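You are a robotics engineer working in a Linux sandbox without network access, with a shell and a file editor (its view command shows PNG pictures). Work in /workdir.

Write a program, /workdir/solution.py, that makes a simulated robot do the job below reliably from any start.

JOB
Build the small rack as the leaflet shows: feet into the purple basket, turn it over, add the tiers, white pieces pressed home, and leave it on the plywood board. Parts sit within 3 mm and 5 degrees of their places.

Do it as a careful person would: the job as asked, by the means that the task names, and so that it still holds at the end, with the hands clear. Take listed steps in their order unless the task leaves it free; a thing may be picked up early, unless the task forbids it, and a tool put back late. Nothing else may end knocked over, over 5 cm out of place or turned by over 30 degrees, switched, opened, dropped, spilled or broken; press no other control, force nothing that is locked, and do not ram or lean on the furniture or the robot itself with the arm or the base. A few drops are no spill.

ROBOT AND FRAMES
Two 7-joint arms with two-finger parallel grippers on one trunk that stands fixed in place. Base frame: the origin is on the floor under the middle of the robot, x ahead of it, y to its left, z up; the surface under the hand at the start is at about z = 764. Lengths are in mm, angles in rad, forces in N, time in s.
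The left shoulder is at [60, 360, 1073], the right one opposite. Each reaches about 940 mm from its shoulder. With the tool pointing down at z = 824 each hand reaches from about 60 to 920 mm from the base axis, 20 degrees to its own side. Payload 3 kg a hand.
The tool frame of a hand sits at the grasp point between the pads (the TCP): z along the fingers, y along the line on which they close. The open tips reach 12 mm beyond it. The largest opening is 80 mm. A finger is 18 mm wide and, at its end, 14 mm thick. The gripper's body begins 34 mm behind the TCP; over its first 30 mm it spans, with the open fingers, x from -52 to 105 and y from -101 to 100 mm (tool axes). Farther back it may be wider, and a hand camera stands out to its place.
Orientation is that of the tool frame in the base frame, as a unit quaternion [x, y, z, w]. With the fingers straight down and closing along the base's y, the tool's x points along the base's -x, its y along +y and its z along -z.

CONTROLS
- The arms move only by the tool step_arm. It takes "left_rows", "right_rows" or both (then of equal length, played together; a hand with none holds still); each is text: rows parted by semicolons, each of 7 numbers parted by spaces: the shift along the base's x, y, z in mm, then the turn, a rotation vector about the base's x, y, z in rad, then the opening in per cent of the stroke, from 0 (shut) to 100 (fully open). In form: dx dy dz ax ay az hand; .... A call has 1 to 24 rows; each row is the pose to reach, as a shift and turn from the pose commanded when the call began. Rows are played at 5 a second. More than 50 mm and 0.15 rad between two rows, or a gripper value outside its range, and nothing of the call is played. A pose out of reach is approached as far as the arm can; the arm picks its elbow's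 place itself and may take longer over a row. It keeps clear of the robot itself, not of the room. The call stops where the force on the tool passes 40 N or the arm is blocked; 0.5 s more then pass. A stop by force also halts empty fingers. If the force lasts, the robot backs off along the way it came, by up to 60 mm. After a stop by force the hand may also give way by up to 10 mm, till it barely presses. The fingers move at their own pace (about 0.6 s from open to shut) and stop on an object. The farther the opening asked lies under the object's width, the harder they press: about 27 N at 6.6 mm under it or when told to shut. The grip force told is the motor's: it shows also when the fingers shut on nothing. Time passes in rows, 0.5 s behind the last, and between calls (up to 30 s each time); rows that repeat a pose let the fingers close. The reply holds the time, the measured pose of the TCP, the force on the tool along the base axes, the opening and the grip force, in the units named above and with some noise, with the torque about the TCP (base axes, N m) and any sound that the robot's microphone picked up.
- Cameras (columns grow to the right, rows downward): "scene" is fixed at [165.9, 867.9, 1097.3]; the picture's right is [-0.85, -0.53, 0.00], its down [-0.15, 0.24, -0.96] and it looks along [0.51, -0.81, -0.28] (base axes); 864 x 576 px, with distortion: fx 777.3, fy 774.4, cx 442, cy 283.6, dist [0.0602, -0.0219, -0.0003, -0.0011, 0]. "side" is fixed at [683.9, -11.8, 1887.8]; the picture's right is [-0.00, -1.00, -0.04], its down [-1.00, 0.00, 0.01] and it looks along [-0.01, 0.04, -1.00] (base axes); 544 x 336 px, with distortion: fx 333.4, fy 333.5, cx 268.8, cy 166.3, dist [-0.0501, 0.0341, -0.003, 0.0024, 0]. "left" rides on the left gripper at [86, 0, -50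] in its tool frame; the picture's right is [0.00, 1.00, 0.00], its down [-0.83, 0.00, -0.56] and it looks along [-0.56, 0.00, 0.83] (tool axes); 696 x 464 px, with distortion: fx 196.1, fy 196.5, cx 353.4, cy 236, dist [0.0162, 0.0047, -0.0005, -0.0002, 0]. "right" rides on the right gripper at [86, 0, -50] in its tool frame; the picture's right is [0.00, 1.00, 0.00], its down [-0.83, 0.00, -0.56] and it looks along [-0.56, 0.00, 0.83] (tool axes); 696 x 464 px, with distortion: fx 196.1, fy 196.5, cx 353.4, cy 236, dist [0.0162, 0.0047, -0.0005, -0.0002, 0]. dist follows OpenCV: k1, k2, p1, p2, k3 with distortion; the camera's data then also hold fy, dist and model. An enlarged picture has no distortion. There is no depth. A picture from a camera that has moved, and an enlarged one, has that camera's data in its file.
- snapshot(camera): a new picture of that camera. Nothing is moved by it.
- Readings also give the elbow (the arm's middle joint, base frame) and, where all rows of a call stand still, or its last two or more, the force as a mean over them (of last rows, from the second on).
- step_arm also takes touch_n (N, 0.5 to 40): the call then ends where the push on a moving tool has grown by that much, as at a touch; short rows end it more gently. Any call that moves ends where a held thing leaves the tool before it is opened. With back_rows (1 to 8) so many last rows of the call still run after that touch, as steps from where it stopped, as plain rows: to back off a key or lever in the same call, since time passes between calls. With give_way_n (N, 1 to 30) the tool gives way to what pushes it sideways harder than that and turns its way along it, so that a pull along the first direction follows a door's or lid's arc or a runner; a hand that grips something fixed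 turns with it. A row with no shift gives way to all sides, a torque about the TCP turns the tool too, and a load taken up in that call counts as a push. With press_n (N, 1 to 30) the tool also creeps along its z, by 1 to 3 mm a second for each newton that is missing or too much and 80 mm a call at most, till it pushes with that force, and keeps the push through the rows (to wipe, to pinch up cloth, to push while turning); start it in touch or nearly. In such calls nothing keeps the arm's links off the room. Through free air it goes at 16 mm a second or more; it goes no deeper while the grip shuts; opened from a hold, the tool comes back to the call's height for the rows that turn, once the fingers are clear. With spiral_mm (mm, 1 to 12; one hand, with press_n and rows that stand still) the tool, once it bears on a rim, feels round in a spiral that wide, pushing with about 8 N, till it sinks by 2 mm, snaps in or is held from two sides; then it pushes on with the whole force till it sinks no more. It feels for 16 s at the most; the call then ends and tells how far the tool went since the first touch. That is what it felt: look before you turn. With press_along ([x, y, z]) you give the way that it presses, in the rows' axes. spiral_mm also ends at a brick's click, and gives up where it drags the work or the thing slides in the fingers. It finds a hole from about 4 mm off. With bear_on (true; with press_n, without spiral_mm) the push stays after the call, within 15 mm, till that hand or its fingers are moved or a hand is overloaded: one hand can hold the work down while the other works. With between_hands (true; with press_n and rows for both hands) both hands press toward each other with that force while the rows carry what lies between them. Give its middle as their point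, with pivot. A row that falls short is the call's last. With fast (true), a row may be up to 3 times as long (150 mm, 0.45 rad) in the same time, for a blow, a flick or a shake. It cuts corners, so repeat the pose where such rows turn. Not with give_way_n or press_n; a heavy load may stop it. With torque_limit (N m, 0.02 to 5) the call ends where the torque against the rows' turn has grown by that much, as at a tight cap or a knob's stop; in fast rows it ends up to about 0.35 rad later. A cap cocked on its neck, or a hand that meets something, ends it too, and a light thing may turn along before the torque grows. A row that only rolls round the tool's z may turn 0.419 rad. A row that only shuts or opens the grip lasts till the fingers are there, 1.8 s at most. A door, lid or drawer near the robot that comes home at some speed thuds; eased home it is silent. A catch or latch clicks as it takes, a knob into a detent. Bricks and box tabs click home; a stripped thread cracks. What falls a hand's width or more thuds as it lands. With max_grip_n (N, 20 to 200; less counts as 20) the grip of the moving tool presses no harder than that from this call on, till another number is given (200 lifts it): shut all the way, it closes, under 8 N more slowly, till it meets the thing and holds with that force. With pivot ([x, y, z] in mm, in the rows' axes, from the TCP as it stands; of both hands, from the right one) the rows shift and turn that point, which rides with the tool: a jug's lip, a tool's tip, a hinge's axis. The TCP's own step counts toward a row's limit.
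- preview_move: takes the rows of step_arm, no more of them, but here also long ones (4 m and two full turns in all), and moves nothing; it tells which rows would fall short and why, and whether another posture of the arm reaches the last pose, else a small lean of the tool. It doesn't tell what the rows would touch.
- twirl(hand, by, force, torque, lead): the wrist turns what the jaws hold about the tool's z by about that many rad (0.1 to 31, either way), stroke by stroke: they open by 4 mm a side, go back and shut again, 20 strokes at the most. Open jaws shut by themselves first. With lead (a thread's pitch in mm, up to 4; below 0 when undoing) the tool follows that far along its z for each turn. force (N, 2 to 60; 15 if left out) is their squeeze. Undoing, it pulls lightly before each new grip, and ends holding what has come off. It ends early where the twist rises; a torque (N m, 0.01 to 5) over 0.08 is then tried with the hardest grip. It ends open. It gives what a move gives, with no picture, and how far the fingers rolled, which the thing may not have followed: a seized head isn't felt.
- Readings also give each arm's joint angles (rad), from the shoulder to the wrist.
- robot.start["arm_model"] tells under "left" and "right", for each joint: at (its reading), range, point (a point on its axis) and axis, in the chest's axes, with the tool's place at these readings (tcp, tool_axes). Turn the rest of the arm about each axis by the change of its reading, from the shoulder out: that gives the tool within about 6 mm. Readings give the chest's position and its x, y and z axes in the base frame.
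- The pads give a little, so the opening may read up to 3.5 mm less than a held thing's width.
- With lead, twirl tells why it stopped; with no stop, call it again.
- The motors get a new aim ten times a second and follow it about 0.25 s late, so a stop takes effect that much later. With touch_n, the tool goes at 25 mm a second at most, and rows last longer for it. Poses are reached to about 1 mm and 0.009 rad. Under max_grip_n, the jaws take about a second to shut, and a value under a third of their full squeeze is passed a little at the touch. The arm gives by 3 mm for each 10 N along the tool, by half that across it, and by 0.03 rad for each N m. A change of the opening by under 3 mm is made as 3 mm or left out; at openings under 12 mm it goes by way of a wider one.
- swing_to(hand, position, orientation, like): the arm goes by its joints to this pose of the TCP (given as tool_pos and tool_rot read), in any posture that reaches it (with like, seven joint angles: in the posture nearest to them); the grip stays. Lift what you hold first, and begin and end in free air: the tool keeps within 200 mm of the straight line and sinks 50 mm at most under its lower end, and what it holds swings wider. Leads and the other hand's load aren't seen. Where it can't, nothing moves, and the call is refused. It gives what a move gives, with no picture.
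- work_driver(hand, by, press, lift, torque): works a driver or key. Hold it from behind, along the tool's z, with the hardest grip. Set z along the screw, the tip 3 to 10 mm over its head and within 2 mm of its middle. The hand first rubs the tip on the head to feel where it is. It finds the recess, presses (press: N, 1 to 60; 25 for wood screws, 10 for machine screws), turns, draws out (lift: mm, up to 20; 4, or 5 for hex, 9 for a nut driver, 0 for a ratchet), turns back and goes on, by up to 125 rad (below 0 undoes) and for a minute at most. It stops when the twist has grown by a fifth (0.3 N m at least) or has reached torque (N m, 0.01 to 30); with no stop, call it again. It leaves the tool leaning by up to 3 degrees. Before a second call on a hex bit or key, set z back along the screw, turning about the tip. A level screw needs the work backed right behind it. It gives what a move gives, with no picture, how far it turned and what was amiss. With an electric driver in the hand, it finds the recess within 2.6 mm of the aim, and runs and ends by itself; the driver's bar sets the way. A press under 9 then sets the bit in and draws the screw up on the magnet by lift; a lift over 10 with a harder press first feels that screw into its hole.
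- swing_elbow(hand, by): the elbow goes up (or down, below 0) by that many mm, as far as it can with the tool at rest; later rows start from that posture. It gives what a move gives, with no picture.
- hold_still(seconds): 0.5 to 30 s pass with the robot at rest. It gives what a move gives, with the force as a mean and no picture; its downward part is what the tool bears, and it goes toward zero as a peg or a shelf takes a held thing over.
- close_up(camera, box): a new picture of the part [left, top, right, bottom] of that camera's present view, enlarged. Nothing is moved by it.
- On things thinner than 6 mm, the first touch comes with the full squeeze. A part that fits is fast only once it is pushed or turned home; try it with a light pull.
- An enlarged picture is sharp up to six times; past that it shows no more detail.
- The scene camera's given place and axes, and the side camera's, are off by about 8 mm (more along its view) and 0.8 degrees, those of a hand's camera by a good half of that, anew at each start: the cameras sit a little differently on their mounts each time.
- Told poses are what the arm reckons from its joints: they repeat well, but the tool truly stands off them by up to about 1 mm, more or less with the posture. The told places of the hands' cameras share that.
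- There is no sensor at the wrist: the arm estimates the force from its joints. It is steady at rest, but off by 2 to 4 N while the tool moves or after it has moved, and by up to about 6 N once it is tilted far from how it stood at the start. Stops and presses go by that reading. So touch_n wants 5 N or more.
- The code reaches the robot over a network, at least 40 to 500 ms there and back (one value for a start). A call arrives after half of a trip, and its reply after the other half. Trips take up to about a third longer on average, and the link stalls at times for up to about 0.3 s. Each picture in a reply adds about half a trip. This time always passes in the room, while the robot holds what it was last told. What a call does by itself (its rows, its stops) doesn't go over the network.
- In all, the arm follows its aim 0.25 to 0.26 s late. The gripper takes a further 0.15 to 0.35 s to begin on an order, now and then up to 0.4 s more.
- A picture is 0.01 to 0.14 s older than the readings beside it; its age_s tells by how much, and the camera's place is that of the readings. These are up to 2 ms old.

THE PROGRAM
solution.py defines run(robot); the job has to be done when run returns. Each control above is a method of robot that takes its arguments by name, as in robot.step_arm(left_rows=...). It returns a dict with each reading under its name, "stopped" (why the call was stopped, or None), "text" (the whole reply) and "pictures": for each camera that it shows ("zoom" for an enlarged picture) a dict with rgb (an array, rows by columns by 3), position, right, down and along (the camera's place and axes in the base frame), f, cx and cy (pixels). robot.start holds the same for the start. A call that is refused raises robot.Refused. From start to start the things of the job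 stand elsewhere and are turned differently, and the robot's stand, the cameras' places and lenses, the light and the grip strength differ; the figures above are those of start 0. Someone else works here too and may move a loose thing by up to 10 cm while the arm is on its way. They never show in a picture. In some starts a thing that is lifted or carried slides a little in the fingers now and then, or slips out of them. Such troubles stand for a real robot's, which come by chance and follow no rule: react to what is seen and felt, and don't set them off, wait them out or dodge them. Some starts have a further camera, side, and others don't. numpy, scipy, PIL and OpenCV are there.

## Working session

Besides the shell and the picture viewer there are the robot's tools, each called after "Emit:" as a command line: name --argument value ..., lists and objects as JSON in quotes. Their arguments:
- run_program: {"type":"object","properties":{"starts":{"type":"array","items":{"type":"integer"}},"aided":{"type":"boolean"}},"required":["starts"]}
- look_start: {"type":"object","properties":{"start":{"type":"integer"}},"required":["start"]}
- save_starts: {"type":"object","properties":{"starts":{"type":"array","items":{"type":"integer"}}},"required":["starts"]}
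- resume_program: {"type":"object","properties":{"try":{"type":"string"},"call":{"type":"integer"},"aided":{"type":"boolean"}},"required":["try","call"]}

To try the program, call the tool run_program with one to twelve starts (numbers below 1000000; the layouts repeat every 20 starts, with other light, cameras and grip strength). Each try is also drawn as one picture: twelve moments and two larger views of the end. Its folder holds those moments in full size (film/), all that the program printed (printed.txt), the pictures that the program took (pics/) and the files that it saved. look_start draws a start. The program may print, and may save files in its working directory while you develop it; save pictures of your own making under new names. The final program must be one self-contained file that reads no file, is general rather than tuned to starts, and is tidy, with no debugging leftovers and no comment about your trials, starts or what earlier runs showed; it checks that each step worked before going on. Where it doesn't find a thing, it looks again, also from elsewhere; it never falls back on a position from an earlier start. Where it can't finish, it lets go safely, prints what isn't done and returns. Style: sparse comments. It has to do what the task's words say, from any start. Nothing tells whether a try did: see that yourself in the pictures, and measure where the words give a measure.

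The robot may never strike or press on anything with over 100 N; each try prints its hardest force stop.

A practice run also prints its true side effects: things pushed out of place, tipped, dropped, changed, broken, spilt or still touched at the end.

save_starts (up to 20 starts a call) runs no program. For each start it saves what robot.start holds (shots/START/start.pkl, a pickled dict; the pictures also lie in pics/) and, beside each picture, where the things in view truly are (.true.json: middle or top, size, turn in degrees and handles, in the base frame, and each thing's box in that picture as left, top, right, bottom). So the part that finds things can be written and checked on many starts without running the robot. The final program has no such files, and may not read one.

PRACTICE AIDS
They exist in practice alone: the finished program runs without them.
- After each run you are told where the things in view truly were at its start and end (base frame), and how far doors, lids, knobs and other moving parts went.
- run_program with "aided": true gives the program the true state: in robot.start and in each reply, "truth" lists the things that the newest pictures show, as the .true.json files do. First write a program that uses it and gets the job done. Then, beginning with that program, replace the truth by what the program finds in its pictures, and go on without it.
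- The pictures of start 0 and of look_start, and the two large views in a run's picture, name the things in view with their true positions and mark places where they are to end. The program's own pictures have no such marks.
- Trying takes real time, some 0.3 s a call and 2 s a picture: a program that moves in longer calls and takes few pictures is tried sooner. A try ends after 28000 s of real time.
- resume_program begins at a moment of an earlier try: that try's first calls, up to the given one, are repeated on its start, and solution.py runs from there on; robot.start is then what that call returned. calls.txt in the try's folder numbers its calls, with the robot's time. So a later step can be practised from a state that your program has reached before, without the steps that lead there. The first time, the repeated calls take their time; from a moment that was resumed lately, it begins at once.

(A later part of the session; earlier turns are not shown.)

```bash
cd /workdir; cat dev/h_build.py; cat final.py mk.sh tmp/sum.sh
```

```text
# ---------------------------------------------------------------- building the rack

TIER = POST["side"] + BOSS
SEATED = (2, 2, 4, 3, 3, 1)
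MOST_ACTIONS, MOST_TROUBLES = 90, 12


def end_places(z, flipped=False):
    return [shift(end * SOCKET_X, 0, z) @ turn("x", 180 * flipped) @ turn("z", -90) for end in (1, -1)]


# The leaflet's stages: what goes onto the purple basket, and where in that basket's frame.
STAGES = [("foot", end_places(-BOSS, True)), ("side", end_places(0)), ("pink", [shift(z=TIER)]),
          ("side", end_places(TIER)), ("blue", [shift(z=2 * TIER)]), ("handle", end_places(2 * TIER))]
Step = namedtuple("Step", "stage name place")
STEPS = [Step(stage, name, place) for stage, (name, places) in enumerate(STAGES) for place in places]


class Builder(Handler):
    def __init__(self, robot):
        super().__init__(robot)
        self.rack, self.todo = None, list(STEPS)

    def due(self):
        return [step for step in self.todo if step.stage == self.todo[0].stage]

    def choose(self):
        """The step to do next and its part; the parts of a kind are shared out over all their places."""
        steps = [step for step in self.todo if step.name == self.todo[0].name]
        parts, due = self.named(steps[0].name), len(self.due())
        costs = np.zeros((len(steps), len(parts)))
        for j, part in enumerate(parts):
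            ways = self.ways_to_take(part)
            for i, step in enumerate(steps):
                placing = self.placing(part, self.rack.T @ step.place)
                costs[i, j] = min([way.cost + min(placing(way.hand, way.grip)[0], HANDOVER) for way in ways] + [1e4])
                costs[i, j] -= 2e4 * (i < due and part.fallen)
        i, j = min((pair for pair in zip(*linear_sum_assignment(costs)) if pair[0] < due), key=costs.__getitem__)
        LOG("choose", costs.round().tolist(), i, j)
        return steps[i], parts[j]

    def push(self, hand, home, limit):
        """Pushes down towards this tool pose till it snaps home or resists; returns the height left and the force."""
        arms = self.arms
        snaps, idle = arms.snaps, arms.force(hand)[2]
        arms.move(hand, shift(z=9) @ home, step=2.5, pushing=True)
        for _ in range(16):
            off, force = arms.tool(hand)[:3, 3] - home[:3, 3], arms.force(hand)[2] - idle
            LOG("  push", off.round(1), arms.force(hand).round(0), arms.snaps)
            snapped = arms.snaps > snaps and off[2] < 1 and force > 12
            if snapped or off[2] < -2.5 or force > (limit if off[2] < 8.5 else 10):
                break
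            down = np.clip((limit + 1.5 - force) * 0.55, 1, 4)
            if arms.play(hand, shift(*-0.8 * off[:2], -down) @ arms.aim[hand], step=2, pushing=True):
                break
        arms.play(hand, arms.tool(hand), step=8, pushing=True)
        return off[2], force

    def seat(self, thing, place):
        """Sets the held thing into this place on the rack; one that has slid in the fingers is planned anew."""
        arms, rack, hand = self.arms, self.rack, thing.hand

        def home():
            return rack.T @ place @ inv(thing.T)

        LOG("SEAT", hand, thing.name, show(home() @ DOWN), arms.stretch(hand, home()), arms.now["t"])
        self.attempt = [(hand, home())]
        self.park(OTHER[hand])
        # A basket hides the rack from the hand's camera unless it is held to one side.
        is_basket = thing.name in COLOURS
        aside = is_basket * 65 * unit(rack.T[:2, 3] - home()[:2, 3])
        below = Body(rack.name, rack.T @ shift(z=max(place[2, 3] - TIER * is_basket, 0)))
        self.travel(hand, shift(*aside, 55 + 30 * is_basket) @ home())
        for far, height in ((True, 17), (False, 14)):
            view, before = self.look(hand, thing, below), thing.T
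            self.confirm_held(view, thing, closely=True)
            if not alike(thing.T, before, 8, 6):
                return
            if far or not is_basket:
                self.confirm(view, rack)
            if far and is_basket:
                arms.move(hand, shift(z=48) @ home(), step=25, rest=0)
            arms.move(hand, shift(z=height) @ home(), step=12)
        limit, depth = (10, 4) if is_basket else (32, 8)
        left, force = self.push(hand, home(), limit)
        seated = self.caught(thing) or -2.5 < left < depth
        if not seated and force > 8:
            self.confirm_held(self.look(hand, thing, below), thing, closely=True)
            seated = alike(thing.world(arms.tools()), rack.T @ place, depth, 6)
        if not seated:
            arms.move(hand, shift(z=30) @ arms.aim[hand], step=10)
            raise Trouble("the %s part did not go into its place" % thing.name)
        self.leave_in_place(thing)

    def caught(self, part):
        """Whether a peg of the part taken last has snapped in; pulling at it would lift the basket."""
        return part.name in POST and self.arms.snaps > 0

    def leave_in_place(self, part):
        self.let_go(part)
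        part.T, part.lost = self.rack.T @ part.step.place, False

    def misfit(self, part, place):
        """The part's pegs or sockets, and how far each is seen to stand off its place on the rack."""
        rack = self.rack
        whole = Body(rack.name, rack.T, rack.members + [(SHAPES[part.name], place)])
        below = Body(rack.name, rack.T @ shift(z=max(place[2, 3] - TIER * (part.name in COLOURS), 0)))
        views = self.scan(np.vstack([part.corners(), below.corners()]), 200, JOINT_VIEWS)
        locate(views, whole, self.besides(rack, part), grid(x=(8, 1.6), y=(8, 1.6), rz=(4, 2)), ON_BOARD)
        rack.T, part.T = whole.T, whole.T @ place
        locate(views, part, self.things, grid(z=(10, 2), ry=(4, 2), rx=(3, 3)), SEATED)
        tally = fit(views, [part, rack], [SEATED, ON_BOARD], self.things)
        LOG("misfit", part.name, show(inv(rack.T @ place) @ part.T), match(tally[0]), match(tally[1]), show(rack.T), views[0].name)
        DRAW(views[0], [part, rack], self.things, "misfit")
        part.lost, rack.lost = match(tally[0]) < 0.55, match(tally[1]) < 0.55
        if part.lost or rack.lost:
            raise Trouble("the %s part is not seen in its place" % part.name)
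        joints = box(2 * SOCKET_Y, 0) if part.name in POST else box(2 * SOCKET_X, 2 * SOCKET_Y)
        return joints, apply(inv(rack.T @ place) @ part.T, joints) - joints

    def press(self, spot):
        """Presses with shut fingers on this spot, a pose with its x along a rail or rim; returns the height left."""
        arms, relief = self.arms, self.relief(6)
        poses = [spot @ shift(z=12 + 0.1 * tilt) @ attitude(yaw, tilt) for yaw in (0, 180) for tilt in (-20, 0, 20)]
        clearances = {hand: self.clearance(hand, relief, HOUSING_POINTS) for hand in HANDS}
        option = cheapest((self.effort(hand, T, 40, clearances[hand]) + lean(T @ DOWN), hand, T)
                          for hand in HANDS for T in poses)
        if not option:
            raise Trouble("no hand can press there")
        _, hand, home = option
        LOG("PRESS", hand, show(home @ DOWN))
        self.make_ready(hand, 0)
        self.travel(hand, shift(z=25) @ home)
        left, _ = self.push(hand, home, 34)
        arms.move(hand, shift(z=40) @ home, step=15)
        return left

    def secure(self, part, step):
        """Sees that a part in its place is home, pressing it further if need be, and counts it to the rack."""
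        tolerance = 1.8
        for last in (False, False, True):
            joints, off = self.misfit(part, step.place)
            heights, aside = off[:, 2], np.linalg.norm(off[:, :2], axis=1).max()
            if heights.max() < tolerance and aside < 2.5:
                break
            missed = heights.max() > PEG - 1 or aside > 5
            if missed or last:
                part.jammed = part.name in COLOURS or (missed and not self.caught(part))
                raise Trouble("the %s part is not home" % part.name)
            high, place = joints[heights.argmax(), 0], self.rack.T @ step.place
            if part.name in COLOURS:
                self.press(place @ shift(x=high) @ turn("z", 90))
            elif self.press(place @ shift(0.4 * high * (part.name != "handle"), 0, RAIL[part.name])) < 1:
                tolerance = 3.0
        self.things.remove(part)
        self.rack.members.append((SHAPES[part.name], step.place))
        self.todo = [other for other in self.todo if other is not step]

    def stands(self):
        T = self.rack.T
        return not self.rack.hand and lean(T) < 3 and abs(T[2, 3] - self.level - STANCE) < 5

    def well_placed(self):
        top = pose(self.rack.T[:3, 3] + 280 * EZ) @ DOWN
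        handy = min(self.arms.stretch(hand, top) for hand in HANDS) < REACH - 20
        return self.stands() and handy and self.room(self.rack)(self.rack.T) > 0

    def target(self, thing):
        if thing is self.rack:
            return shift(z=STANCE) @ self.free_spots(thing, HANDS, 10)[0]
        return self.rack.T @ thing.step.place

    def deliver(self, thing):
        """Brings the held thing to its place, or to the other hand where this one can't."""
        hand, target, grip = thing.hand, self.target(thing), thing.grip._replace(T=inv(thing.T))
        effort, way_round = self.placing(thing, target)(hand, grip)
        if effort < np.inf and thing is self.rack:
            self.set_down(thing, target @ way_round)
            self.confirm(self.look(hand, thing), thing)
        elif effort < np.inf:
            self.seat(thing, thing.step.place @ way_round)
        elif option := self.handover(thing, [Way(0, hand, grip, 0)], target):
            self.hand_over(thing, *option[2:])
        else:
            self.set_aside(thing)

    def advance(self):
        """Does the next thing that the state of the work calls for."""
        rack, self.attempt = self.rack, []
        held = next((thing for thing in self.things if thing.hand), None)
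        lost = next((thing for thing in self.things if thing.lost), None)
        placed = [(part, step) for step in self.due() for part in self.named(step.name)
                  if not part.jammed and alike(part.T, rack.T @ step.place, 10, 12)]
        if held and self.caught(held):
            self.leave_in_place(held)
        elif held and held.lost:
            self.set_aside(held)
        elif lost:
            self.refind(lost)
        elif held:
            self.deliver(held)
        elif placed:
            self.secure(*placed[0])
        elif len(rack.members) == 3 and not self.well_placed():
            self.take(rack, self.target(rack))
        elif len(rack.members) > 3 and not self.stands():
            raise Trouble("the rack does not stand")
        else:
            step, part = self.choose()
            part.step = step
            self.take(part, self.target(part))

    def build(self):
        self.survey()
        self.rack, troubles, upset = self.named("purple")[0], 0, False
        for _ in range(MOST_ACTIONS):
            if not self.todo or troubles > MOST_TROUBLES:
                break
            try:
                if upset:
                    self.recover()
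                upset = False
                self.advance()
            except (Trouble, self.arms.robot.Refused) as trouble:
                print("Trouble: %s" % trouble)
                LOG("TROUBLE", trouble)
                troubles, upset = troubles + 1, True

    def wind_up(self):
        """Leaves the hands empty and clear."""
        for _ in range(3):
            try:
                if self.todo:
                    self.recover()
                for thing in self.things:
                    if thing.hand:
                        thing.lost = True
                        self.set_aside(thing)
                for hand in HANDS:
                    self.park(hand)
                return
            except (Trouble, self.arms.robot.Refused) as trouble:
                print("Trouble: %s" % trouble)

    def report(self):
        if self.todo:
            return "Not done, still to be fitted: " + ", ".join(step.name for step in self.todo)
        corners = apply(inv(self.board) @ self.rack.T, box(2 * SOCKET_X, 2 * SOCKET_Y))
        if not (self.stands() and np.all(np.abs(corners[:, :2]) < np.divide(BOARD, 2))):
            return "Not done: the rack is built, but does not stand on the board."
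        return "The rack is built and stands on the board."


def run(robot):
    builder = Builder(robot)
    STATE(builder)
    try:
        builder.build()
    except (Trouble, robot.Refused) as trouble:
        print("Trouble: %s" % trouble)
    builder.wind_up()
    print(builder.report())
    LOG("end", builder.arms.now["t"], round(time.time() - T00))
import re
parts="a_geom b_shapes b_models c_vision c2_find c3_fallen d_arms e_room f_bench g_handle h_build".split()
text="".join(open("dev/%s.py"%p).read() for p in parts)
lines=[l for l in text.split("\n") if not re.match(r"\s*(LOG|DRAW|TRACE|STATE)\(",l)]
out="\n".join(lines).rstrip()+"\n"
open("solution.py","w").write(out)
compile(out,"solution.py","exec")
print(len(lines),"lines")
for i,l in enumerate(lines):
    if len(l)>120: print("long",i+1,len(l),l.strip()[:70])
    if re.search(r"LOG|DRAW|TRACE|STATE|truth|open\(|pickle",l): print("left",i+1,l)
cd /workdir/dev; cat a_geom.py b_shapes.py b_models.py c_vision.py c2_find.py c3_fallen.py d_arms.py e_room.py f_bench.py g_handle.py h_build.py dbg.py $1 > ../solution.py; python -m py_compile ../solution.py
for d in "$@"; do echo "== $d leant $(grep -c leant $d/log.txt) witness $(grep -c witnessed $d/log.txt) press $(grep -c '^PRESS' $d/log.txt) $(grep -c 'short ' $d/log.txt)"; grep -E "^(TROUBLE|DROPPED|DRAW OUT|SET ASIDE|  witnessed|INJECT)" $d/log.txt | cut -c1-110; done
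```

View /workdir/start0/pics/000_side.png

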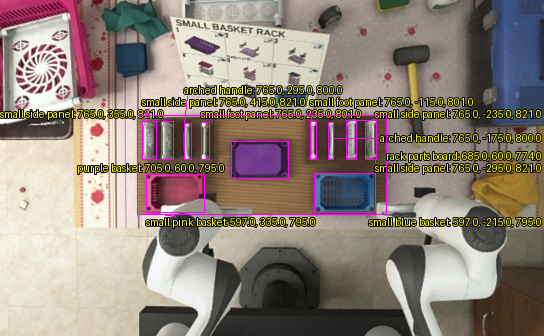

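```bash
cd /workdir; ls runs/026_start65 | head -30; grep -nE "^(PICK|SEAT|HAND OVER|DROPPED|TROUBLE|board|sight)" runs/026_start65/log.txt | cut -c1-170 | head -60; cat dev/dry.py dev/inject.py
```

```text
calls.txt
film
film.png
log.txt
pics
printed.txt
solution.py
v001_scene.pkl
v002_right.pkl
v003_left.pkl
v004_side.pkl
v005_left.pkl
v006_left.pkl
v007_left.pkl
v008_left.pkl
v009_left.pkl
v010_left.pkl
v011_left.pkl
v012_left.pkl
v013_left.pkl
v014_left.pkl
v015_left.pkl
v016_right.pkl
v017_right.pkl
v018_right.pkl
v019_right.pkl
v020_right.pkl
v021_right.pkl
v022_right.pkl
v023_right.pkl
62:board [634.0 160.0 772.2 | 90.0 0.0 0.0]
64:PICK left foot [715.8 335.1 817.2 | 0.1 0.1 -0.3] [0.0 0.0 34.0 | 180.0 0.0 180.0] (6, 0.0, True) 30 28.66 78.7
74:SEAT left foot [655.9 244.9 832.6 | 0.6 -0.0 -0.1] 519.73 115.4
102:PICK left foot [716.2 -15.6 817.1 | 0.0 0.1 -0.3] [0.0 0.0 34.0 | 180.0 0.0 180.0] (6, 0.0, True) 30 36.86 146.7
110:SEAT left foot [660.0 76.1 833.8 | 1.4 0.1 0.2] 577.19 158.5
137:PICK left purple [656.7 245.6 833.0 | 1.2 0.0 0.1] [85.0 -0.0 -61.0 | -90.0 0.0 0.0] (6, 0.0, False) 30 26.44 190.1
145:HAND OVER left purple [633.5 71.0 958.3 | 172.9 11.8 -81.9] [663.7 26.0 1059.1 | 138.4 -75.5 132.8] [0.0 55.5 -8.0 | -180.0 0.0 -171.0] 205.2
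160:TROUBLE the right hand holds nothing
161:DROPPED purple [549.0 140.2 900.3 | 90.0 0.0 -0.1]
173:sight purple [532.4 144.5 843.3 | 93.0 0.1 0.1] 0.94 v040_left
180:sight purple [532.3 144.8 843.8 | 93.1 0.0 0.2] 0.96 v044_left
182:PICK left side [714.9 515.3 852.2 | 0.1 0.0 -0.3] [0.0 0.0 68.5 | 0.0 0.0 180.0] (6, 0.0, True) 30 29.91 298.2
190:SEAT left side [527.5 229.7 912.0 | 3.2 -0.1 -0.2] 399.21 326.6
219:PICK right side [716.1 -195.8 852.7 | 0.0 -0.1 -0.4] [0.0 0.0 68.5 | 180.0 0.0 180.0] (6, 0.0, True) 30 30.12 359.2
228:SEAT right side [538.9 61.3 912.5 | 2.9 0.2 0.3] 551.64 377.9
254:PICK left pink [491.9 435.5 809.5 | -90.1 -0.2 9.1] [0.0 55.5 -8.0 | 0.0 0.0 171.0] (16, 0.0, True) 40 30.75 412.6
262:SEAT left pink [480.1 142.9 938.0 | -87.4 0.3 8.8] 363.52 426.8
264:TROUBLE the left hand holds nothing
265:DROPPED pink [560.6 362.2 994.4 | 90.8 0.0 0.4]
276:sight pink [478.0 621.5 1114.6 | -175.7 -43.6 -176.3] 0.54 v059_left
283:sight pink [511.1 642.7 1147.0 | -164.0 -45.4 -3.6] 0.19 v063_left
292:sight pink [773.0 720.6 1063.2 | 171.0 79.7 140.4] 0.49 v067_left
299:sight pink [876.3 825.2 1136.4 | -174.6 -33.6 1.8] 0.72 v071_left
301:TROUBLE no hand can get at the pink part
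312:sight pink [1061.1 932.1 952.1 | 32.5 32.7 12.8] 0.59 v075_left
319:sight pink [1119.0 1040.2 910.2 | -58.0 6.7 148.8] 0.57 v079_left
328:sight pink [706.3 720.6 997.7 | -147.4 -21.4 168.6] 0.54 v083_left
335:sight pink [854.8 807.6 1121.1 | -115.0 56.0 132.4] 0.54 v087_left
344:sight pink [416.8 192.1 1142.9 | 71.0 30.4 -97.7] 0.45 v091_left
351:sight pink [862.8 826.5 1101.4 | -166.0 -41.3 -178.3] 0.57 v095_left
361:sight pink [489.4 109.0 1061.6 | -160.1 -33.5 164.8] 0.6 v099_right
369:sight pink [862.6 830.3 1119.2 | -176.4 -12.9 178.9] 0.98 v103_left
371:TROUBLE no hand can get at the pink part
382:sight pink [1088.1 790.0 905.9 | 0.0 27.9 -119.6] 0.47 v107_left
389:sight pink [1094.5 882.8 958.7 | 39.8 30.7 12.6] 0.59 v111_left
398:sight pink [682.2 682.6 1015.6 | 8.6 35.7 178.1] 0.56 v115_left
405:sight pink [842.8 742.1 1189.8 | -14.8 68.3 67.9] 0.54 v119_left
414:sight pink [513.5 394.2 1102.6 | 125.6 83.8 37.8] 0.5 v123_left
421:sight pink [881.8 823.6 1141.4 | -174.7 -12.1 1.3] 0.85 v127_left
423:TROUBLE no hand can get at the pink part
434:sight pink [1130.0 942.5 915.5 | -12.6 -0.2 -16.4] 0.44 v131_left
442:sight pink [1223.2 809.8 854.7 | 25.3 34.7 9.1] 0.38 v135_left
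451:sight pink [785.7 718.4 1001.6 | 44.2 78.3 30.5] 0.55 v139_left
458:sight pink [877.8 852.6 1123.7 | -85.1 -0.8 -22.5] 0.54 v143_left
467:sight pink [563.6 397.9 1071.4 | 22.5 6.5 -85.8] 0.38 v147_left
474:sight pink [889.2 819.4 1120.3 | -162.4 -13.8 176.3] 0.8 v151_left
476:TROUBLE no hand can get at the pink part
487:sight pink [889.7 816.5 1126.8 | -155.9 -14.0 173.5] 0.46 v155_left
494:sight pink [880.2 819.0 1127.6 | -161.0 -9.6 174.5] 0.6 v159_left
503:sight pink [701.9 705.2 983.9 | 33.7 47.7 -163.2] 0.52 v163_left
510:sight pink [875.7 748.2 1172.8 | 10.3 -15.5 86.4] 0.47 v167_left
520:sight pink [831.4 401.3 1034.5 | 64.1 -39.8 45.2] 0.5 v171_left
527:sight pink [901.1 819.4 1129.1 | -157.9 -13.5 0.7] 0.66 v175_left
537:sight pink [610.3 83.6 1095.4 | 134.3 41.9 -17.6] 0.36 v179_right
545:sight pink [632.3 73.2 1082.7 | 116.1 41.8 144.0] 0.06 v183_left
546:TROUBLE the pink part was not found again
557:sight pink [1102.3 956.7 921.6 | 23.6 34.5 7.5] 0.59 v187_left
564:sight pink [1118.8 957.0 928.7 | 27.1 31.6 7.2] 0.5 v191_left
573:sight pink [713.7 732.9 995.4 | 25.5 24.0 -169.6] 0.57 v195_left
580:sight pink [885.4 862.0 1181.3 | 35.8 -33.6 -50.7] 0.5 v199_left
# kinematic dry run: perception is replaced by the true layout
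exec(open('/workdir/dev/load.py').read())
exec(open('/workdir/dev/mock.py').read().split("os.makedirs")[0])
os.makedirs('/workdir/tmp/mock',exist_ok=True); os.chdir('/workdir/tmp/mock')
def DRAW(*a): pass
def locate(*a,**k): return 1.0
def fit(v,b,*a,**k): return np.ones((len(b),len(v),2))*100
WORST=[0]; PICKS=[]
_play=Arms.play
def play(s,h,*p,**k):
    WORST[0]=max(WORST[0],max(s.stretch(h,T) for T in subdivide(s.aim[h],list(p),20,5)))
    s.robot.now[h+'_finger_gap']=max(5,s.opening[h])
    return _play(s,h,*p,**k)
Arms.play=play
Arms.close_up=lambda s,c,p: type('V',(),dict(name=''))()
_pick=Builder.pick
def pick(s,t,w):
    PICKS.append('%s%s%+d/%d'%(w.hand[0].upper(),t.name[:2],t.T[1,3]-s.board[1,3],lean(t.T@w.grip.T@DOWN)))
    if t is not s.rack:
        d=cKDTree(s.rack.cloud()).query(s.arms.limb(w.hand,t.T@w.grip.T))[0].min()
        if d<130: PICKS[-1]+='(%d)'%d
    _pick(s,t,w)
Builder.pick=pick
_ho=Builder.hand_over
def ho(s,t,g,W):
    a=t.hand; b=OTHER[a]; V=W@t.T@g.T
    PICKS.append('<HO %s>'%(W[:3,3].round(),)); _ho(s,t,g,W)
Builder.hand_over=ho
def survey(s):
    s.board=shift(*BOARDS[n],772)@turn('z',90); s.things=true_bodies(n)
    s.ground=Relief.ground(s.board,s.things[3:])
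Builder.survey=survey
def push(s,h,home,l):
    s.arms.play(h,home); return 0.0,0.0
Builder.push=push
if __name__=="__main__":
  for n in map(int,sys.argv[1:]):
    WORST[0]=0; PICKS.clear(); b=Builder(Robot(n)); t=time.time()
    b.build(); b.wind_up()
    print(n,BOARDS[n],b.report()[:17],'site',(b.rack.T[:2,3]-BOARDS[n]).round(),'worst %.0f'%WORST[0],' '.join(PICKS),'t%.0f'%(time.time()-t))
# development only: provokes drops and off-centre grips to exercise the recovery
MOST_TROUBLES=9; MOST_ACTIONS=120
PLAN=dict(drop=0.4,slide=0.05,most=4,kinds=None)
INJ=dict(rng=None,armed=None,n=0)
_pick0=Builder.pick; _close0=Builder.close_in; _travel0=Builder.travel
def pick(s,t,w):
    if INJ['rng'] is None: INJ['rng']=np.random.default_rng(int(abs(s.arms.robot.start['pictures']['scene']['position'][0])*1000)+SALT)
    r=INJ['rng'].random(); INJ['armed']=None; INJ['slide']=None
    if INJ['n']<PLAN['most'] and not t.fallen and not getattr(t,'hit',0) and (PLAN['kinds'] is None or t.name in PLAN['kinds']):
        if r<PLAN['drop']: INJ['armed']=(t,INJ['rng'].uniform(0.1,0.9)); t.hit=1; INJ['n']+=1
        elif r<PLAN['drop']+PLAN['slide']:
            g=INJ['rng']; INJ['slide']=shift(x=g.choice([-1,1])*g.uniform(8,40 if t.name in ('pink','blue') else 20),z=-g.uniform(0,3)); t.hit=1
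    INJ['thing']=t
    _pick0(s,t,w)
    if INJ['slide'] is not None: t.T=INJ['slide']@t.T; LOG('INJECT slide',t.name,show(INJ['slide']))
    INJ['slide']=None
def close_in(s,h,T):
    _close0(s,h,T if INJ.get('slide') is None else T@INJ['slide'])
def travel(s,h,goal):
    if INJ['armed'] and INJ['armed'][0].hand==h:
        t,share=INJ['armed']; INJ['armed']=None; a=s.arms
        rows=subdivide(a.aim[h],route(a.aim[h],goal,s.clearance(h,s.airspace()))+[goal],45,8); k=int(share*len(rows)); rows=(rows+rows[-1:]*2)[:min(k+3,22)]
        def txt(rows,op): return ";".join("%.2f %.2f %.2f %.5f %.5f %.5f %.1f"%(*(T[:3,3]-a.aim[h][:3,3]),*rotvec(T@inv(a.aim[h])),o) for T,o in zip(rows,op))
        wide=(t.grip.width+(34 if t.name in COLOURS else 16))/0.8
        a.note(a.robot.step_arm(**{h+'_rows':txt(rows,[0 if i<len(rows)-3 else wide for i in range(len(rows))])})); a.aim[h]=a.tool(h)
        LOG('INJECT drop',t.name,show(a.tool(h)@t.T))
        a.note(a.robot.step_arm(**{h+'_rows':txt([a.aim[h]]*3,[0]*3)}))
        a.check_grips(); LOG('INJECT still held',a.gap(h))
    _travel0(s,h,goal)
Builder.pick=pick; Builder.close_in=close_in; Builder.travel=travel
SALT=1
```

```bash
cd /workdir; cat dev/c3_fallen.py dev/c2_find.py
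```

```text
# ---------------------------------------------------------------- finding things in any attitude

FREE = (5, 5, 5, 5, 5, 5)


def silhouette(view, hulls, spread=5):
    image = np.zeros(view.rgb.shape[:2], np.uint8)
    for hull in hulls:
        ahead = hull[apply(inv(view.T), hull)[:, 2] > 5]
        if len(ahead) > 2:
            cv2.fillConvexPoly(image, cv2.convexHull(np.clip(view.project(ahead), -9e3, 9e3).astype(np.int32)), 1)
    return cv2.dilate(image, np.ones((spread, spread), np.uint8)) > 0


def evidence(view, colour, known, board):
    """For each pixel, how much it speaks for (1) or against (-1) a further thing of this colour."""
    share = view.tint(colour)
    hiding = silhouette(view, [hull for body in known for hull in body.hulls(view.tools)])
    explained = silhouette(view, [hull for body in known for hull in body.hulls(view.tools, colour)])
    if colour == "white":
        tiles = lattice(*[(30 - size / 2, size / 2 - 30) for size in BOARD], (0, 0), pitch=60)
        explained |= ~hiding & ~silhouette(view, [box(56, 56, board @ pose(p)) for p in tiles])
    votes = share * np.where(explained, 0.2, 1) - (1 - share) * np.where(hiding, 0.4, 1)
    return np.float32(votes * ~silhouette(view, [hull for hand in view.hands for hull in hand.hulls()]))


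def depth_behind(view, known):
    """For each pixel, the distance beyond which a known thing is in the way."""
    depths = np.full(view.rgb.shape[:2], 2000, np.float32)
    for hull in (hull for body in known for hull in body.hulls(view.tools)):
        np.minimum(depths, np.linalg.norm(hull - view.eye, axis=1).max(), depths, where=silhouette(view, [hull], 1))
    return depths


class Volume:
    """How much each small cube around a spot looks, from all sides, like part of an unknown thing."""

    cell = 4.0

    def __init__(self, views, colour, known, board, near, reach):
        self.low = np.r_[near[:2] - reach, board[2, 3] - 12]
        size = np.ceil(np.array([2 * reach, 2 * reach, 360]) / self.cell).astype(int)
        self.votes = np.zeros(size, np.float32)
        floor = self.low + self.cell * np.moveaxis(np.indices((size[0], size[1], 1)), 0, -1)[:, :, 0]
        for view in views:
            image = np.dstack([evidence(view, colour, known, board), depth_behind(view, known)])
            for k in range(size[2]):
                layer = floor + k * self.cell * EZ
                vote, depth = np.moveaxis(sample(image, view.project(layer)), -1, 0)
                hidden = (depth > 0) & (np.linalg.norm(layer - view.eye, axis=2) > depth)
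                self.votes[:, :, k] += np.where(hidden, -0.15, vote) / len(views)
        self.votes[:, :, 0] = -1

    def mean_at(self, votes, points, centres, turns):
        at = points @ turns.as_matrix().transpose(0, 2, 1) + centres[:, None]
        index = np.clip(np.round((at - self.low) / self.cell).astype(int), 0, np.subtract(votes.shape, 1))
        return votes[tuple(np.moveaxis(index, -1, 0))].mean(1)

    def likely_poses(self, shape, count):
        """Distinct poses in which the shape fills the likely cubes best, by hill climbing from random ones."""
        rng, points = np.random.default_rng(0), shape.cloud
        for x, z, r in shape.windows:
            points = points[np.hypot(points[:, 0] - x, points[:, 2] - z) > r + 1]
        middle = points.mean(0)
        points = rng.choice(points, 160) - middle
        soft = gaussian_filter(self.votes, 1.3)
        weights = np.float64(gaussian_filter(np.maximum(self.votes, 0) ** 2, 5)).ravel() ** 3 + 1e-30
        seeds = rng.choice(len(weights), 30000, p=weights / weights.sum())
        centres = self.low + self.cell * np.c_[np.unravel_index(seeds, soft.shape)]
        turns = Rotation.from_quat(rng.normal(size=(len(seeds), 4)))
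        scores = np.concatenate([self.mean_at(soft, points, centres[k:k + 5000], turns[k:k + 5000])
                                 for k in range(0, len(seeds), 5000)])
        best = np.argsort(-scores)[:200]
        for stride in np.geomspace(9, 1, 20):
            steps = rng.normal(size=(len(best), 24, 6)) * stride * np.repeat([1, 0.025], 3)
            steps[:, 0] = 0
            steps, parents = steps.reshape(-1, 6), best.repeat(24)
            centres, turns = centres[parents] + steps[:, :3], Rotation.from_rotvec(steps[:, 3:]) * turns[parents]
            scores = self.mean_at(soft if stride > 4 else self.votes, points, centres, turns)
            best = scores.reshape(-1, 24).argmax(1) + 24 * np.arange(len(best))
        poses = []
        for k in best[np.argsort(-scores[best])]:
            T = pose(centres[k], turns[k].as_matrix()) @ shift(*-middle)
            if len(poses) < count and scores[k] > 0 and not any(alike(T, other, 14, 18) for other in poses):
                poses.append(T)
        return poses


def find_anyhow(views, thing, known, board, near, reach, hints):
    """The match and pose of the best sighting of a thing that may lie in any way near this point."""
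    def settled(T):
        trial = Body(thing.name, T, thing.members)
        trial.T = search(views, trial, known, scatter(6000, 5, 5), 3.0, 1)[0]
        share = locate(views, trial, known, scatter(3000, 2.5, 2.5), FREE, 1.5, 1)
        points = trial.cloud()[::7]
        buried = [body.contains(points) for body in known if not body.hand] + [points[:, 2] < board[2, 3] - 12]
        return share * (np.any(buried, 0).mean() < (0.15 if thing.name in POST else 0.025)), trial.T

    shape, place = ([member for member in thing.members if member[0].colour != "white"] or thing.members)[-1]
    volume = Volume(views, shape.colour, known, board, near, reach)
    trials = [(0.0, thing.T)] + [settled(T) for T in [T @ inv(place) for T in volume.likely_poses(shape, 10)] + hints]
    LOG("  trials", thing.name, np.round([trial[0] for trial in trials[1:]], 2))
    middle = shift(z=np.vstack(shape.hulls)[:, 2].mean())
    for _, T in sorted(trials, key=lambda trial: -trial[0])[:2]:
        trials += [settled(T), settled(T @ place @ middle @ turn("x", 180) @ inv(place @ middle))]
    return max(trials, key=first)


# ---------------------------------------------------------------- finding things by their colour

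BOARD = (840.0, 330.0)


class Chart:
    """Level grid of cells around a point."""

    def __init__(self, middle, reach, cell):
        self.cell = cell
        counts = np.ceil(np.broadcast_to(reach, 2) / cell).astype(int)
        self.corner = np.asarray(middle[:2], float) - counts * cell
        self.xy = self.corner + cell * np.stack(np.meshgrid(*(np.arange(2 * n + 1) for n in counts)), -1)
        self.shape = self.xy.shape[:2]

    def cells(self, points):
        return (np.asarray(points)[..., :2] - self.corner) / self.cell

    def fill(self, image, points, value):
        outline = cv2.convexHull(np.round(self.cells(points) * 8).astype(np.int32))
        return cv2.fillConvexPoly(image, outline, value, shift=3)

    def shadow(self, view, body, z):
        """The cells at height z that lie in line with the body, seen from the camera."""
        image, eye = np.zeros(self.shape, np.float32), view.eye
        for hull in body.hulls(view.tools):
            depth = eye[2] - hull[:, 2:]
            if depth.min() > 5:
                self.fill(image, eye + (hull - eye) * (eye[2] - z) / depth, 1.0)
        return image

    def colour(self, view, colour, z):
        """The colour's share in each cell at height z, and whether the camera sees that cell."""
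        points = np.dstack([self.xy, np.full(self.shape, z)])
        seen = view.covers(points)
        coarse = points[::3, ::3]
        hidden = np.any([hand.hides(view, coarse.reshape(-1, 3)) for hand in view.hands], 0).reshape(coarse.shape[:2])
        seen &= ~hidden.repeat(3, 0).repeat(3, 1)[:self.shape[0], :self.shape[1]]
        return sample(view.tint(colour), view.project(points)) * seen, seen.astype(np.float32)

    def mean_colour(self, views, colour, z):
        share, seen = np.sum([self.colour(view, colour, z) for view in views], 0)
        return share / np.maximum(seen, 1)

    def peaks(self, score, least, spacing, most):
        score, found = score.copy(), []
        while len(found) < most and score.max() > least:
            found.append(np.unravel_index(score.argmax(), self.shape))
            score[np.linalg.norm(self.xy - self.xy[found[-1]], axis=2) < spacing] = -np.inf
        return found


def mean_over(chart, image, size, T):
    """For each cell, the image's mean over a rectangle of this size and this pose about the cell."""
    window = Chart((0, 0), np.abs(box(*size, T)[:, :2]).max(0), chart.cell)
    kernel = window.fill(np.zeros(window.shape, np.float32), box(*size, T), 1.0)
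    return cv2.filter2D(image, -1, kernel / kernel.sum(), borderType=cv2.BORDER_CONSTANT)


def best_heading(score_at, yaws):
    scores = np.array([score_at(turn("z", yaw)) for yaw in yaws])
    return scores.max(0), yaws[scores.argmax(0)]


def find_board(views, near, z):
    """The pose of the board that lies under this point, and how clearly it stands out."""
    chart = Chart(near, 900, 5.0)
    wood = sum(chart.mean_colour(views, colour, z) for colour in HUES)
    framed = np.add(BOARD, 60)
    gain = framed.prod() / (framed.prod() - np.prod(BOARD))
    score, yaw = best_heading(lambda T: gain * (mean_over(chart, wood, BOARD, T) - mean_over(chart, wood, framed, T)),
                              np.arange(0, 180, 2))
    offset, angle = chart.xy - near[:2], np.radians(yaw)
    across = offset[..., 1] * np.cos(angle) - offset[..., 0] * np.sin(angle)
    score[(np.abs(across) > BOARD[1] / 2) | (np.linalg.norm(offset, axis=2) > BOARD[0] / 2)] = 0
    best = np.unravel_index(score.argmax(), chart.shape)
    return shift(*chart.xy[best], z) @ turn("z", yaw[best]), score[best]


def match_outline(views, colour, near, rests, reach, yaws):
    """The resting pose near this point whose outline covers that colour best, and how well it does."""
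    z = np.mean([apply(rest, np.vstack(SHAPES[colour].hulls))[:, 2].mean() for rest in rests])
    chart, window = Chart(near, 150 + reach, 3.0), Chart(near, 150, 3.0)
    layers = [(view, *chart.colour(view, colour, z)) for view in views]
    layers = [layer for layer in layers if layer[2].mean() > 0.2]
    best, best_score = None, 0.0
    for rest in rests if layers else []:
        for yaw in yaws:
            body, sums = Body(colour, shift(*near[:2]) @ turn("z", yaw) @ rest), 0
            for view, share, seen in layers:
                inside = window.shadow(view, body, z)
                around = cv2.dilate(inside, np.ones((9, 9), np.uint8)) - inside
                sums = sums + np.array([cv2.matchTemplate(image, part / max(part.sum(), 1), cv2.TM_CCORR)
                                        for part in (inside, around) for image in (share, seen)])
            score = sums[0] / np.maximum(sums[1], 0.7) - sums[2] / np.maximum(sums[3], 0.01)
            row, column = np.unravel_index(score.argmax(), score.shape)
            if score[row, column] > best_score:
                slide = chart.corner - window.corner + chart.cell * np.array([column, row])
                best, best_score = shift(*slide) @ body.T, score[row, column]
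    return best, best_score


def find_basket(views, colour, near, reach, rests):
    chart = Chart(near, reach, 6.0)
    patch = cv2.GaussianBlur(chart.mean_colour(views, colour, np.mean([rest[2, 3] for rest in rests])), (0, 0), 6)
    guesses = [match_outline(views, colour, chart.xy[peak], rests, 45, np.arange(0, 180, 7.5))
               for peak in chart.peaks(patch, 0.2, 110, 3)]
    return sorted((guess for guess in guesses if guess[1] > 0.3), key=lambda guess: -guess[1])


def find_standing(views, board, z):
    """Poses of the thin white upright things on the board, clearest first."""
    chart = Chart(board[:3, 3], np.abs(box(*BOARD, pose(R=board[:3, :3]))[:, :2]).max(0) + 30, 2.0)
    share, seen = np.moveaxis(np.array([chart.colour(view, "white", z + 5) for view in views]), 1, 0)
    white = (np.where(seen > 0, share, 1).min(0) + share.sum(0) / np.maximum(seen.sum(0), 1)) / 2 * seen.max(0)

    def ridge(T):
        flanks = [mean_over(chart, white, (100, 12), T @ shift(y=y)) for y in (-16, 16)]
        ends = [mean_over(chart, white, (12, 5), T @ shift(x=x)) for x in (-70, 70)]
        return mean_over(chart, white, (116, 5), T) - np.maximum(*flanks) - 0.1 * sum(ends)

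    score, yaw = best_heading(ridge, np.arange(0, 180, 3))
    score *= chart.fill(np.zeros(chart.shape, np.float32), box(*np.subtract(BOARD, 30), board), 1.0)
    poses = []
    while score.max() > 0.15 and len(poses) < 14:
        peak = np.unravel_index(score.argmax(), chart.shape)
        poses.append(shift(*chart.xy[peak], z) @ turn("z", yaw[peak]))
        chart.fill(score, box(220, 36, poses[-1]), 0.0)
    return poses
```

```bash
cd /workdir; cat dev/b_shapes.py dev/b_models.py
```

```text
# ---------------------------------------------------------------- the parts' shapes


def faces(corners):
    return np.unique(ConvexHull(corners).equations.round(5), axis=0)


def within(planes, points, skin=0.0):
    return (points @ planes[:, :3].T + planes[:, 3]).max(1) < skin


class Shape:
    """Edges to look for, the convex solids that may hide them, and the ways to grip them."""

    def __init__(self, colour=None):
        self.colour = colour
        self.points, self.tangents = np.zeros((0, 3)), np.zeros((0, 3))
        self.rods, self.solids, self.hulls, self.windows, self.grips = [], [], [], [], []
        self.cavity = None

    def add(self, points, tangents):
        self.points = np.vstack([self.points, points])
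        self.tangents = np.vstack([self.tangents, unit(np.broadcast_to(tangents, points.shape))])

    def line(self, a, b, count):
        a, b = np.array(a, float), np.array(b, float)
        self.add(a + np.outer((np.arange(count) + 0.5) / count, b - a), b - a)

    def outline(self, corners, counts):
        for a, b, count in zip(corners, np.roll(corners, -1, 0), counts):
            self.line(a, b, count)

    def oval(self, centre, u, v, count, span=(0, 360)):
        a = np.radians(span[0] + (np.arange(count) + 0.5) / count * (span[1] - span[0]))
        c, s = np.cos(a)[:, None], np.sin(a)[:, None]
        self.add(np.array(centre) + c * u + s * v, c * v - s * u)

    def ring(self, x, y, z, r, count=16):
        self.oval((x, y, z), r * EX, r * EY, count)

    def solid(self, corners):
        corners = np.array(corners, float)
        self.solids.append(faces(corners))
        self.hulls.append(corners[ConvexHull(corners).vertices])

    def block(self, xs, ys, zs):
        self.solid(list(product(xs, ys, zs)))

    def rod(self, x, y, z0, z1, r, count):
        a = np.arange(12) * np.pi / 6
        self.solid([(x + r * np.cos(t), y + r * np.sin(t), z) for t in a for z in (z0, z1)])
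        self.rods.append((x, y, z0, z1, r, count))

    def grip(self, point, closing, approach, depth, width, cost, tilts=(0,), seats=False):
        """Grips on one spot, both ways round and tilted about the line on which the fingers close."""
        frame = pose(point, np.array([np.cross(closing, approach), closing, approach]).T)
        for yaw, tilt in product((0, 180), tilts):
            T = frame @ turn("z", yaw) @ turn("y", -tilt) @ shift(z=depth - 0.1 * abs(tilt))
            self.grips.append(Grip(T, width, cost + 0.6 * abs(tilt), seats))

    def edges(self, eye):
        """Edge points and their directions for an eye at this place."""
        points, tangents = [self.points], [self.tangents]
        for x, y, z0, z1, r, count in self.rods:
            towards = np.arctan2(eye[1] - y, eye[0] - x)
            half = np.arccos(min(1.0, r / max(np.hypot(eye[0] - x, eye[1] - y), 1e-6)))
            z = z0 + (np.arange(count) + 0.5) / count * (z1 - z0)
            for a in (towards - half, towards + half):
                points.append(np.c_[np.full(count, x + r * np.cos(a)), np.full(count, y + r * np.sin(a)), z])
                tangents.append(np.tile(EZ, (count, 1)))
        return np.vstack(points), np.vstack(tangents)

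    @cached_property
    def cavity_faces(self):
        return faces(self.cavity)

    def solid_only(self, flags, points, skin):
        return flags if self.cavity is None else flags & ~within(self.cavity_faces, points, -skin)

    def contains(self, points, skin=0.0):
        return self.solid_only(np.any([within(planes, points, skin) for planes in self.solids], 0), points, skin)

    def hides(self, eye, points, skin=0.25):
        """Which points lie behind or inside this shape, seen from the eye."""
        hidden = np.zeros(len(points), bool)
        rays = points - eye
        for planes in self.solids:
            start = planes[:, :3] @ eye + planes[:, 3] + skin
            slope = rays @ planes[:, :3].T
            t = -start / np.where(np.abs(slope) < 1e-9, 1e-9, slope)
            enter = np.where(slope < 0, t, 0).max(1)
            leave = np.where(slope >= 0, t, 1).min(1)
            hidden |= np.maximum(enter, 0) < np.minimum(leave, 1)
        return self.solid_only(hidden, points, 1.0)

    @cached_property
    def cloud(self):
        """Points spread through the shape."""
        corners = np.vstack(self.hulls)
        points = lattice(*zip(corners.min(0), corners.max(0)), pitch=3)
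        return np.vstack([points[self.contains(points, 0.5)], corners, self.points])


Grip = namedtuple("Grip", "T width cost seats")

COLOURS = ("purple", "pink", "blue")
SOCKET_X, SOCKET_Y = 85.0, 52.0
BOSS, TUB, PEG = 27.0, 46.0, 11.0
POST = {"foot": 45.0, "side": 75.0, "handle": 22.0}
RAIL = {"foot": 34.0, "side": 72.0, "handle": 44.0}
RAIL_GRIP_DEPTH = {"foot": 0.0, "side": 3.5, "handle": 5.0}


def octagon(a, b, cut, z):
    return np.array([(a, b - cut, z), (a - cut, b, z), (cut - a, b, z), (-a, b - cut, z),
                     (-a, cut - b, z), (cut - a, -b, z), (a - cut, -b, z), (a, cut - b, z)], float)


def basket_shape(colour):
    """Origin in the middle of the rim's top, x along the basket, z out of it."""
    s = Shape(colour)
    for i in (-1, 1):
        for j in (-1, 1):
            x, y = i * SOCKET_X, j * SOCKET_Y
            s.rod(x, y, -BOSS, 0, 9.35, 5)
            s.ring(x, y, 0, 6.6)
            s.ring(x, y, -BOSS, 5.65, 12)
            s.ring(x, y, 0.3 - BOSS, 9.3)
            outward = np.degrees(np.arctan2(j, i))
            s.oval((x, y, -0.4), 9.35 * EX, 9.35 * EY, 8, (outward - 70, outward + 70))
        for z in (-1.6, -10.0):
            s.line((-76, 61.55 * i, z), (76, 61.55 * i, z), 22)
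            s.line((94.55 * i, -43, z), (94.55 * i, 43, z), 14)
    mouth, floor = octagon(77.9, 53.9, 16.8, 0), octagon(72.2, 48.05, 14.5, -TUB)
    s.outline(mouth, [3, 18, 3, 12] * 2)
    s.outline(floor, [3, 18, 3, 12] * 2)
    s.solid(np.vstack([octagon(80, 56, 17, -0.01), floor]))
    s.solid(np.vstack([octagon(94.5, 61.5, 8, -1.6), octagon(94.5, 61.5, 8, -10), octagon(91.5, 58.5, 8, 0)]))
    s.cavity = np.vstack([mouth + 2 * EZ, octagon(70.2, 46, 14, 2 - TUB)])
    add_basket_grips(s)
    return s


def add_basket_grips(s):
    cosine, sine = np.cos(np.radians(9)), np.sin(np.radians(9))
    for out, along, rim, floor, width, cost in ((EY, EX, 55.5, 48, 16, 0), (EX, EY, 84, 76, 26, 25)):
        for way in (out, -out):
            for offset in (0, -30, 30) if cost == 0 else (0,):
                s.grip(rim * way + offset * along - 8 * EZ, cosine * way - sine * EZ, -sine * way - cosine * EZ, 0,
                       width, cost + 0.5 * abs(offset), (-20, 0, 20), seats=True)
            s.grip(floor * way - TUB / 2 * EZ, EZ, -way, 0, TUB, 20, (-20, 0, 20))
    for i, j in product((-1, 1), repeat=2):
        s.grip((i * SOCKET_X, j * SOCKET_Y, -BOSS), unit(i * EX - j * EY), EZ, 2, 19, 25)


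def piece_shape(kind):
    """Origin midway between the shoulders of the lower pegs, x along the piece, z up its posts."""
    s = Shape("white")
    post, rail = POST[kind], RAIL[kind]
    add_piece_grips(s, kind)
    for x in (-SOCKET_Y, SOCKET_Y):
        s.rod(x, 0, 0, post, 7.55, int(post / 5))
        s.ring(x, 0, 0.6, 7.55)
        s.ring(x, 0, post - 0.6, 7.55)
        s.rod(x, 0, -7, 0, 4.4, 3)
        s.ring(x, 0, 0.2 - PEG, 2.9, 8)
        if kind == "side":
            s.rod(x, 0, post, post + 7, 4.4, 3)
            s.ring(x, 0, post + PEG - 0.2, 2.9, 8)
    if kind == "handle":
        arch = [(51.2 * np.cos(a), 17.2 + 26.8 * np.sin(a)) for a in np.linspace(0, np.pi, 13)]
        s.solid([(x, y, z) for x, z in arch + [(-45, 3.9), (45, 3.9)] for y in (-3.05, 3.05)])
        s.windows = [(0, 22, 12), (-16, 21, 9), (16, 21, 9)]
        for y in (-3.05, 3.05):
            s.oval((0, y, 17.2), 51.2 * EX, 26.8 * EZ, 24, (18, 162))
            s.oval((0, y, 15.7), 29.4 * EX, 16.2 * EZ, 12, (20, 160))
            s.line((-43, y, 3.9), (43, y, 3.9), 16)
            s.line((-24, y, 15.1), (24, y, 15.1), 8)
        return s
    s.block((-45, 45), (-1.25, 1.25), (3.3, rail))
    s.block((-45, 45), (-3, 3), (rail - (7 if kind == "side" else 4), rail))
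    s.block((-45, 45), (-3, 3), (3.3, 5.8))
    s.windows = [(x, 18.1, 10.4) for x in (-29, 0, 29)]
    if kind == "side":
        s.windows = [(0, 36.1, 24.8)] + [(x, z, 7.4) for x in (-35, 35) for z in (19, 53)]
    for j in (-1, 1):
        s.line((-43, 3 * j, rail), (43, 3 * j, rail), 16)
        s.line((-43, 3 * j, 3.3), (43, 3 * j, 3.3), 16)
        for x, z, r in s.windows:
            s.oval((x, 1.25 * j, z), r * EX, r * EZ, 4 * int(r / 4.9))
    return s


def add_piece_grips(s, kind):
    post, rail, depth = POST[kind], RAIL[kind], RAIL_GRIP_DEPTH[kind]
    for x in (0, -14, 14):
        s.grip((x, 0, rail), EY, -EZ, depth, 6, 0.8 * abs(x), (-28, -14, 0, 7, 14, 21, 28, 40), seats=True)
        s.grip((1.5 * x, 0, 3.3), EY, EZ, 2, 6, 10, (-25, 0, 25))
    for face in (EY, -EY):
        for x in (0, -14, 14) if kind == "handle" else (0, -28, 28):
            s.grip((x, 0, (rail + 3.3) / 2), EZ, face, -8.5, rail - 3.3, 0, (-42, -30, -15, 0, 15, 28))
    stubs = [(-10.3, -1, 9)] + {"foot": [(post, 1, 15)], "side": [(post + 10.3, 1, 9)], "handle": []}[kind]
    for x in (-SOCKET_Y, SOCKET_Y):
        s.grip((x, 0, post / 2), EY, -np.sign(x) * EX, 0, 15, 15, (-40, -20, 0, 20, 40))
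        for face in (EY, -EY) if kind != "handle" else ():
            s.grip((x, 0, 18), EX, face, -15.2, 15, 50)
        for z, outward, width in stubs:
            for face in (EY, -EY):
                s.grip((x, 0, z), EX, face, -8.5, width, 15, (-42, -30, -15, 0, 15, 28))
            s.grip((x, 0, z - 9 * outward), EX, -outward * EZ, -12, width, 20, (-30, -15, 0, 15, 30))


def hand_shape(gap):
    s = Shape()
    for j in (-1, 1):
        inner = j * max(gap / 2 - 0.3, 0)
        s.block((-10.5, 10.5), (inner, inner + j * 15.5), (-14, 13.5))
        s.solid([(x, inner + j * y, z) for x in (-12, 12) for y, z in ((1, -10), (16, -6), (1, -36), (30, -36))])
    s.block((-33, 33), (-103, 103), (-130, -33))
    return s


SHAPES = {**{colour: basket_shape(colour) for colour in COLOURS}, **{kind: piece_shape(kind) for kind in POST}}


class Body:
    """Rigid group of shapes; its pose is in the base frame, or in the tool frame of the hand that holds it."""

    def __init__(self, name, T, members=None):
        self.name, self.T = name, T
        self.members = members or [(SHAPES[name], np.eye(4))]
        self.hand = self.grip = self.step = None
        self.lost = self.fallen = self.jammed = False

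    def world(self, tools=None):
        return self.T if self.hand is None else tools[self.hand] @ self.T

    def hides(self, view, points):
        T, hidden = self.world(view.tools), np.zeros(len(points), bool)
        for shape, place in self.members:
            back = inv(T @ place)
            hidden |= shape.hides(apply(back, view.eye), apply(back, points))
        return hidden

    def contains(self, points):
        return np.any([shape.contains(apply(inv(self.T @ place), points)) for shape, place in self.members], 0)

    def edges(self, view):
        """Edge points for this view, their directions and their colours."""
        T, parts = self.world(view.tools), []
        for shape, place in self.members:
            points, tangents = shape.edges(apply(inv(T @ place), view.eye))
            parts.append((apply(place, points), tangents @ place[:3, :3].T, [shape.colour] * len(points)))
        return [np.concatenate(column) for column in zip(*parts)]

    def hulls(self, tools=None, colour=None):
        T = self.world(tools)
        return [apply(T @ place, hull) for shape, place in self.members for hull in shape.hulls
                if colour in (None, shape.colour)]

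    def corners(self, tools=None):
        return np.vstack(self.hulls(tools))

    def bounds(self):
        """Lowest and highest corner of the body's box, in its own frame."""
        corners = np.vstack([apply(place, hull) for shape, place in self.members for hull in shape.hulls])
        return np.array([corners.min(0), corners.max(0)])

    def middle(self, tools=None):
        return apply(self.world(tools), self.bounds().mean(0))

    def cloud(self):
        return np.vstack([apply(self.T @ place, shape.cloud) for shape, place in self.members])

    def grips(self):
        return [grip._replace(T=place @ grip.T, seats=grip.seats and k == 0)
                for k, (shape, place) in enumerate(self.members) for grip in shape.grips]
```

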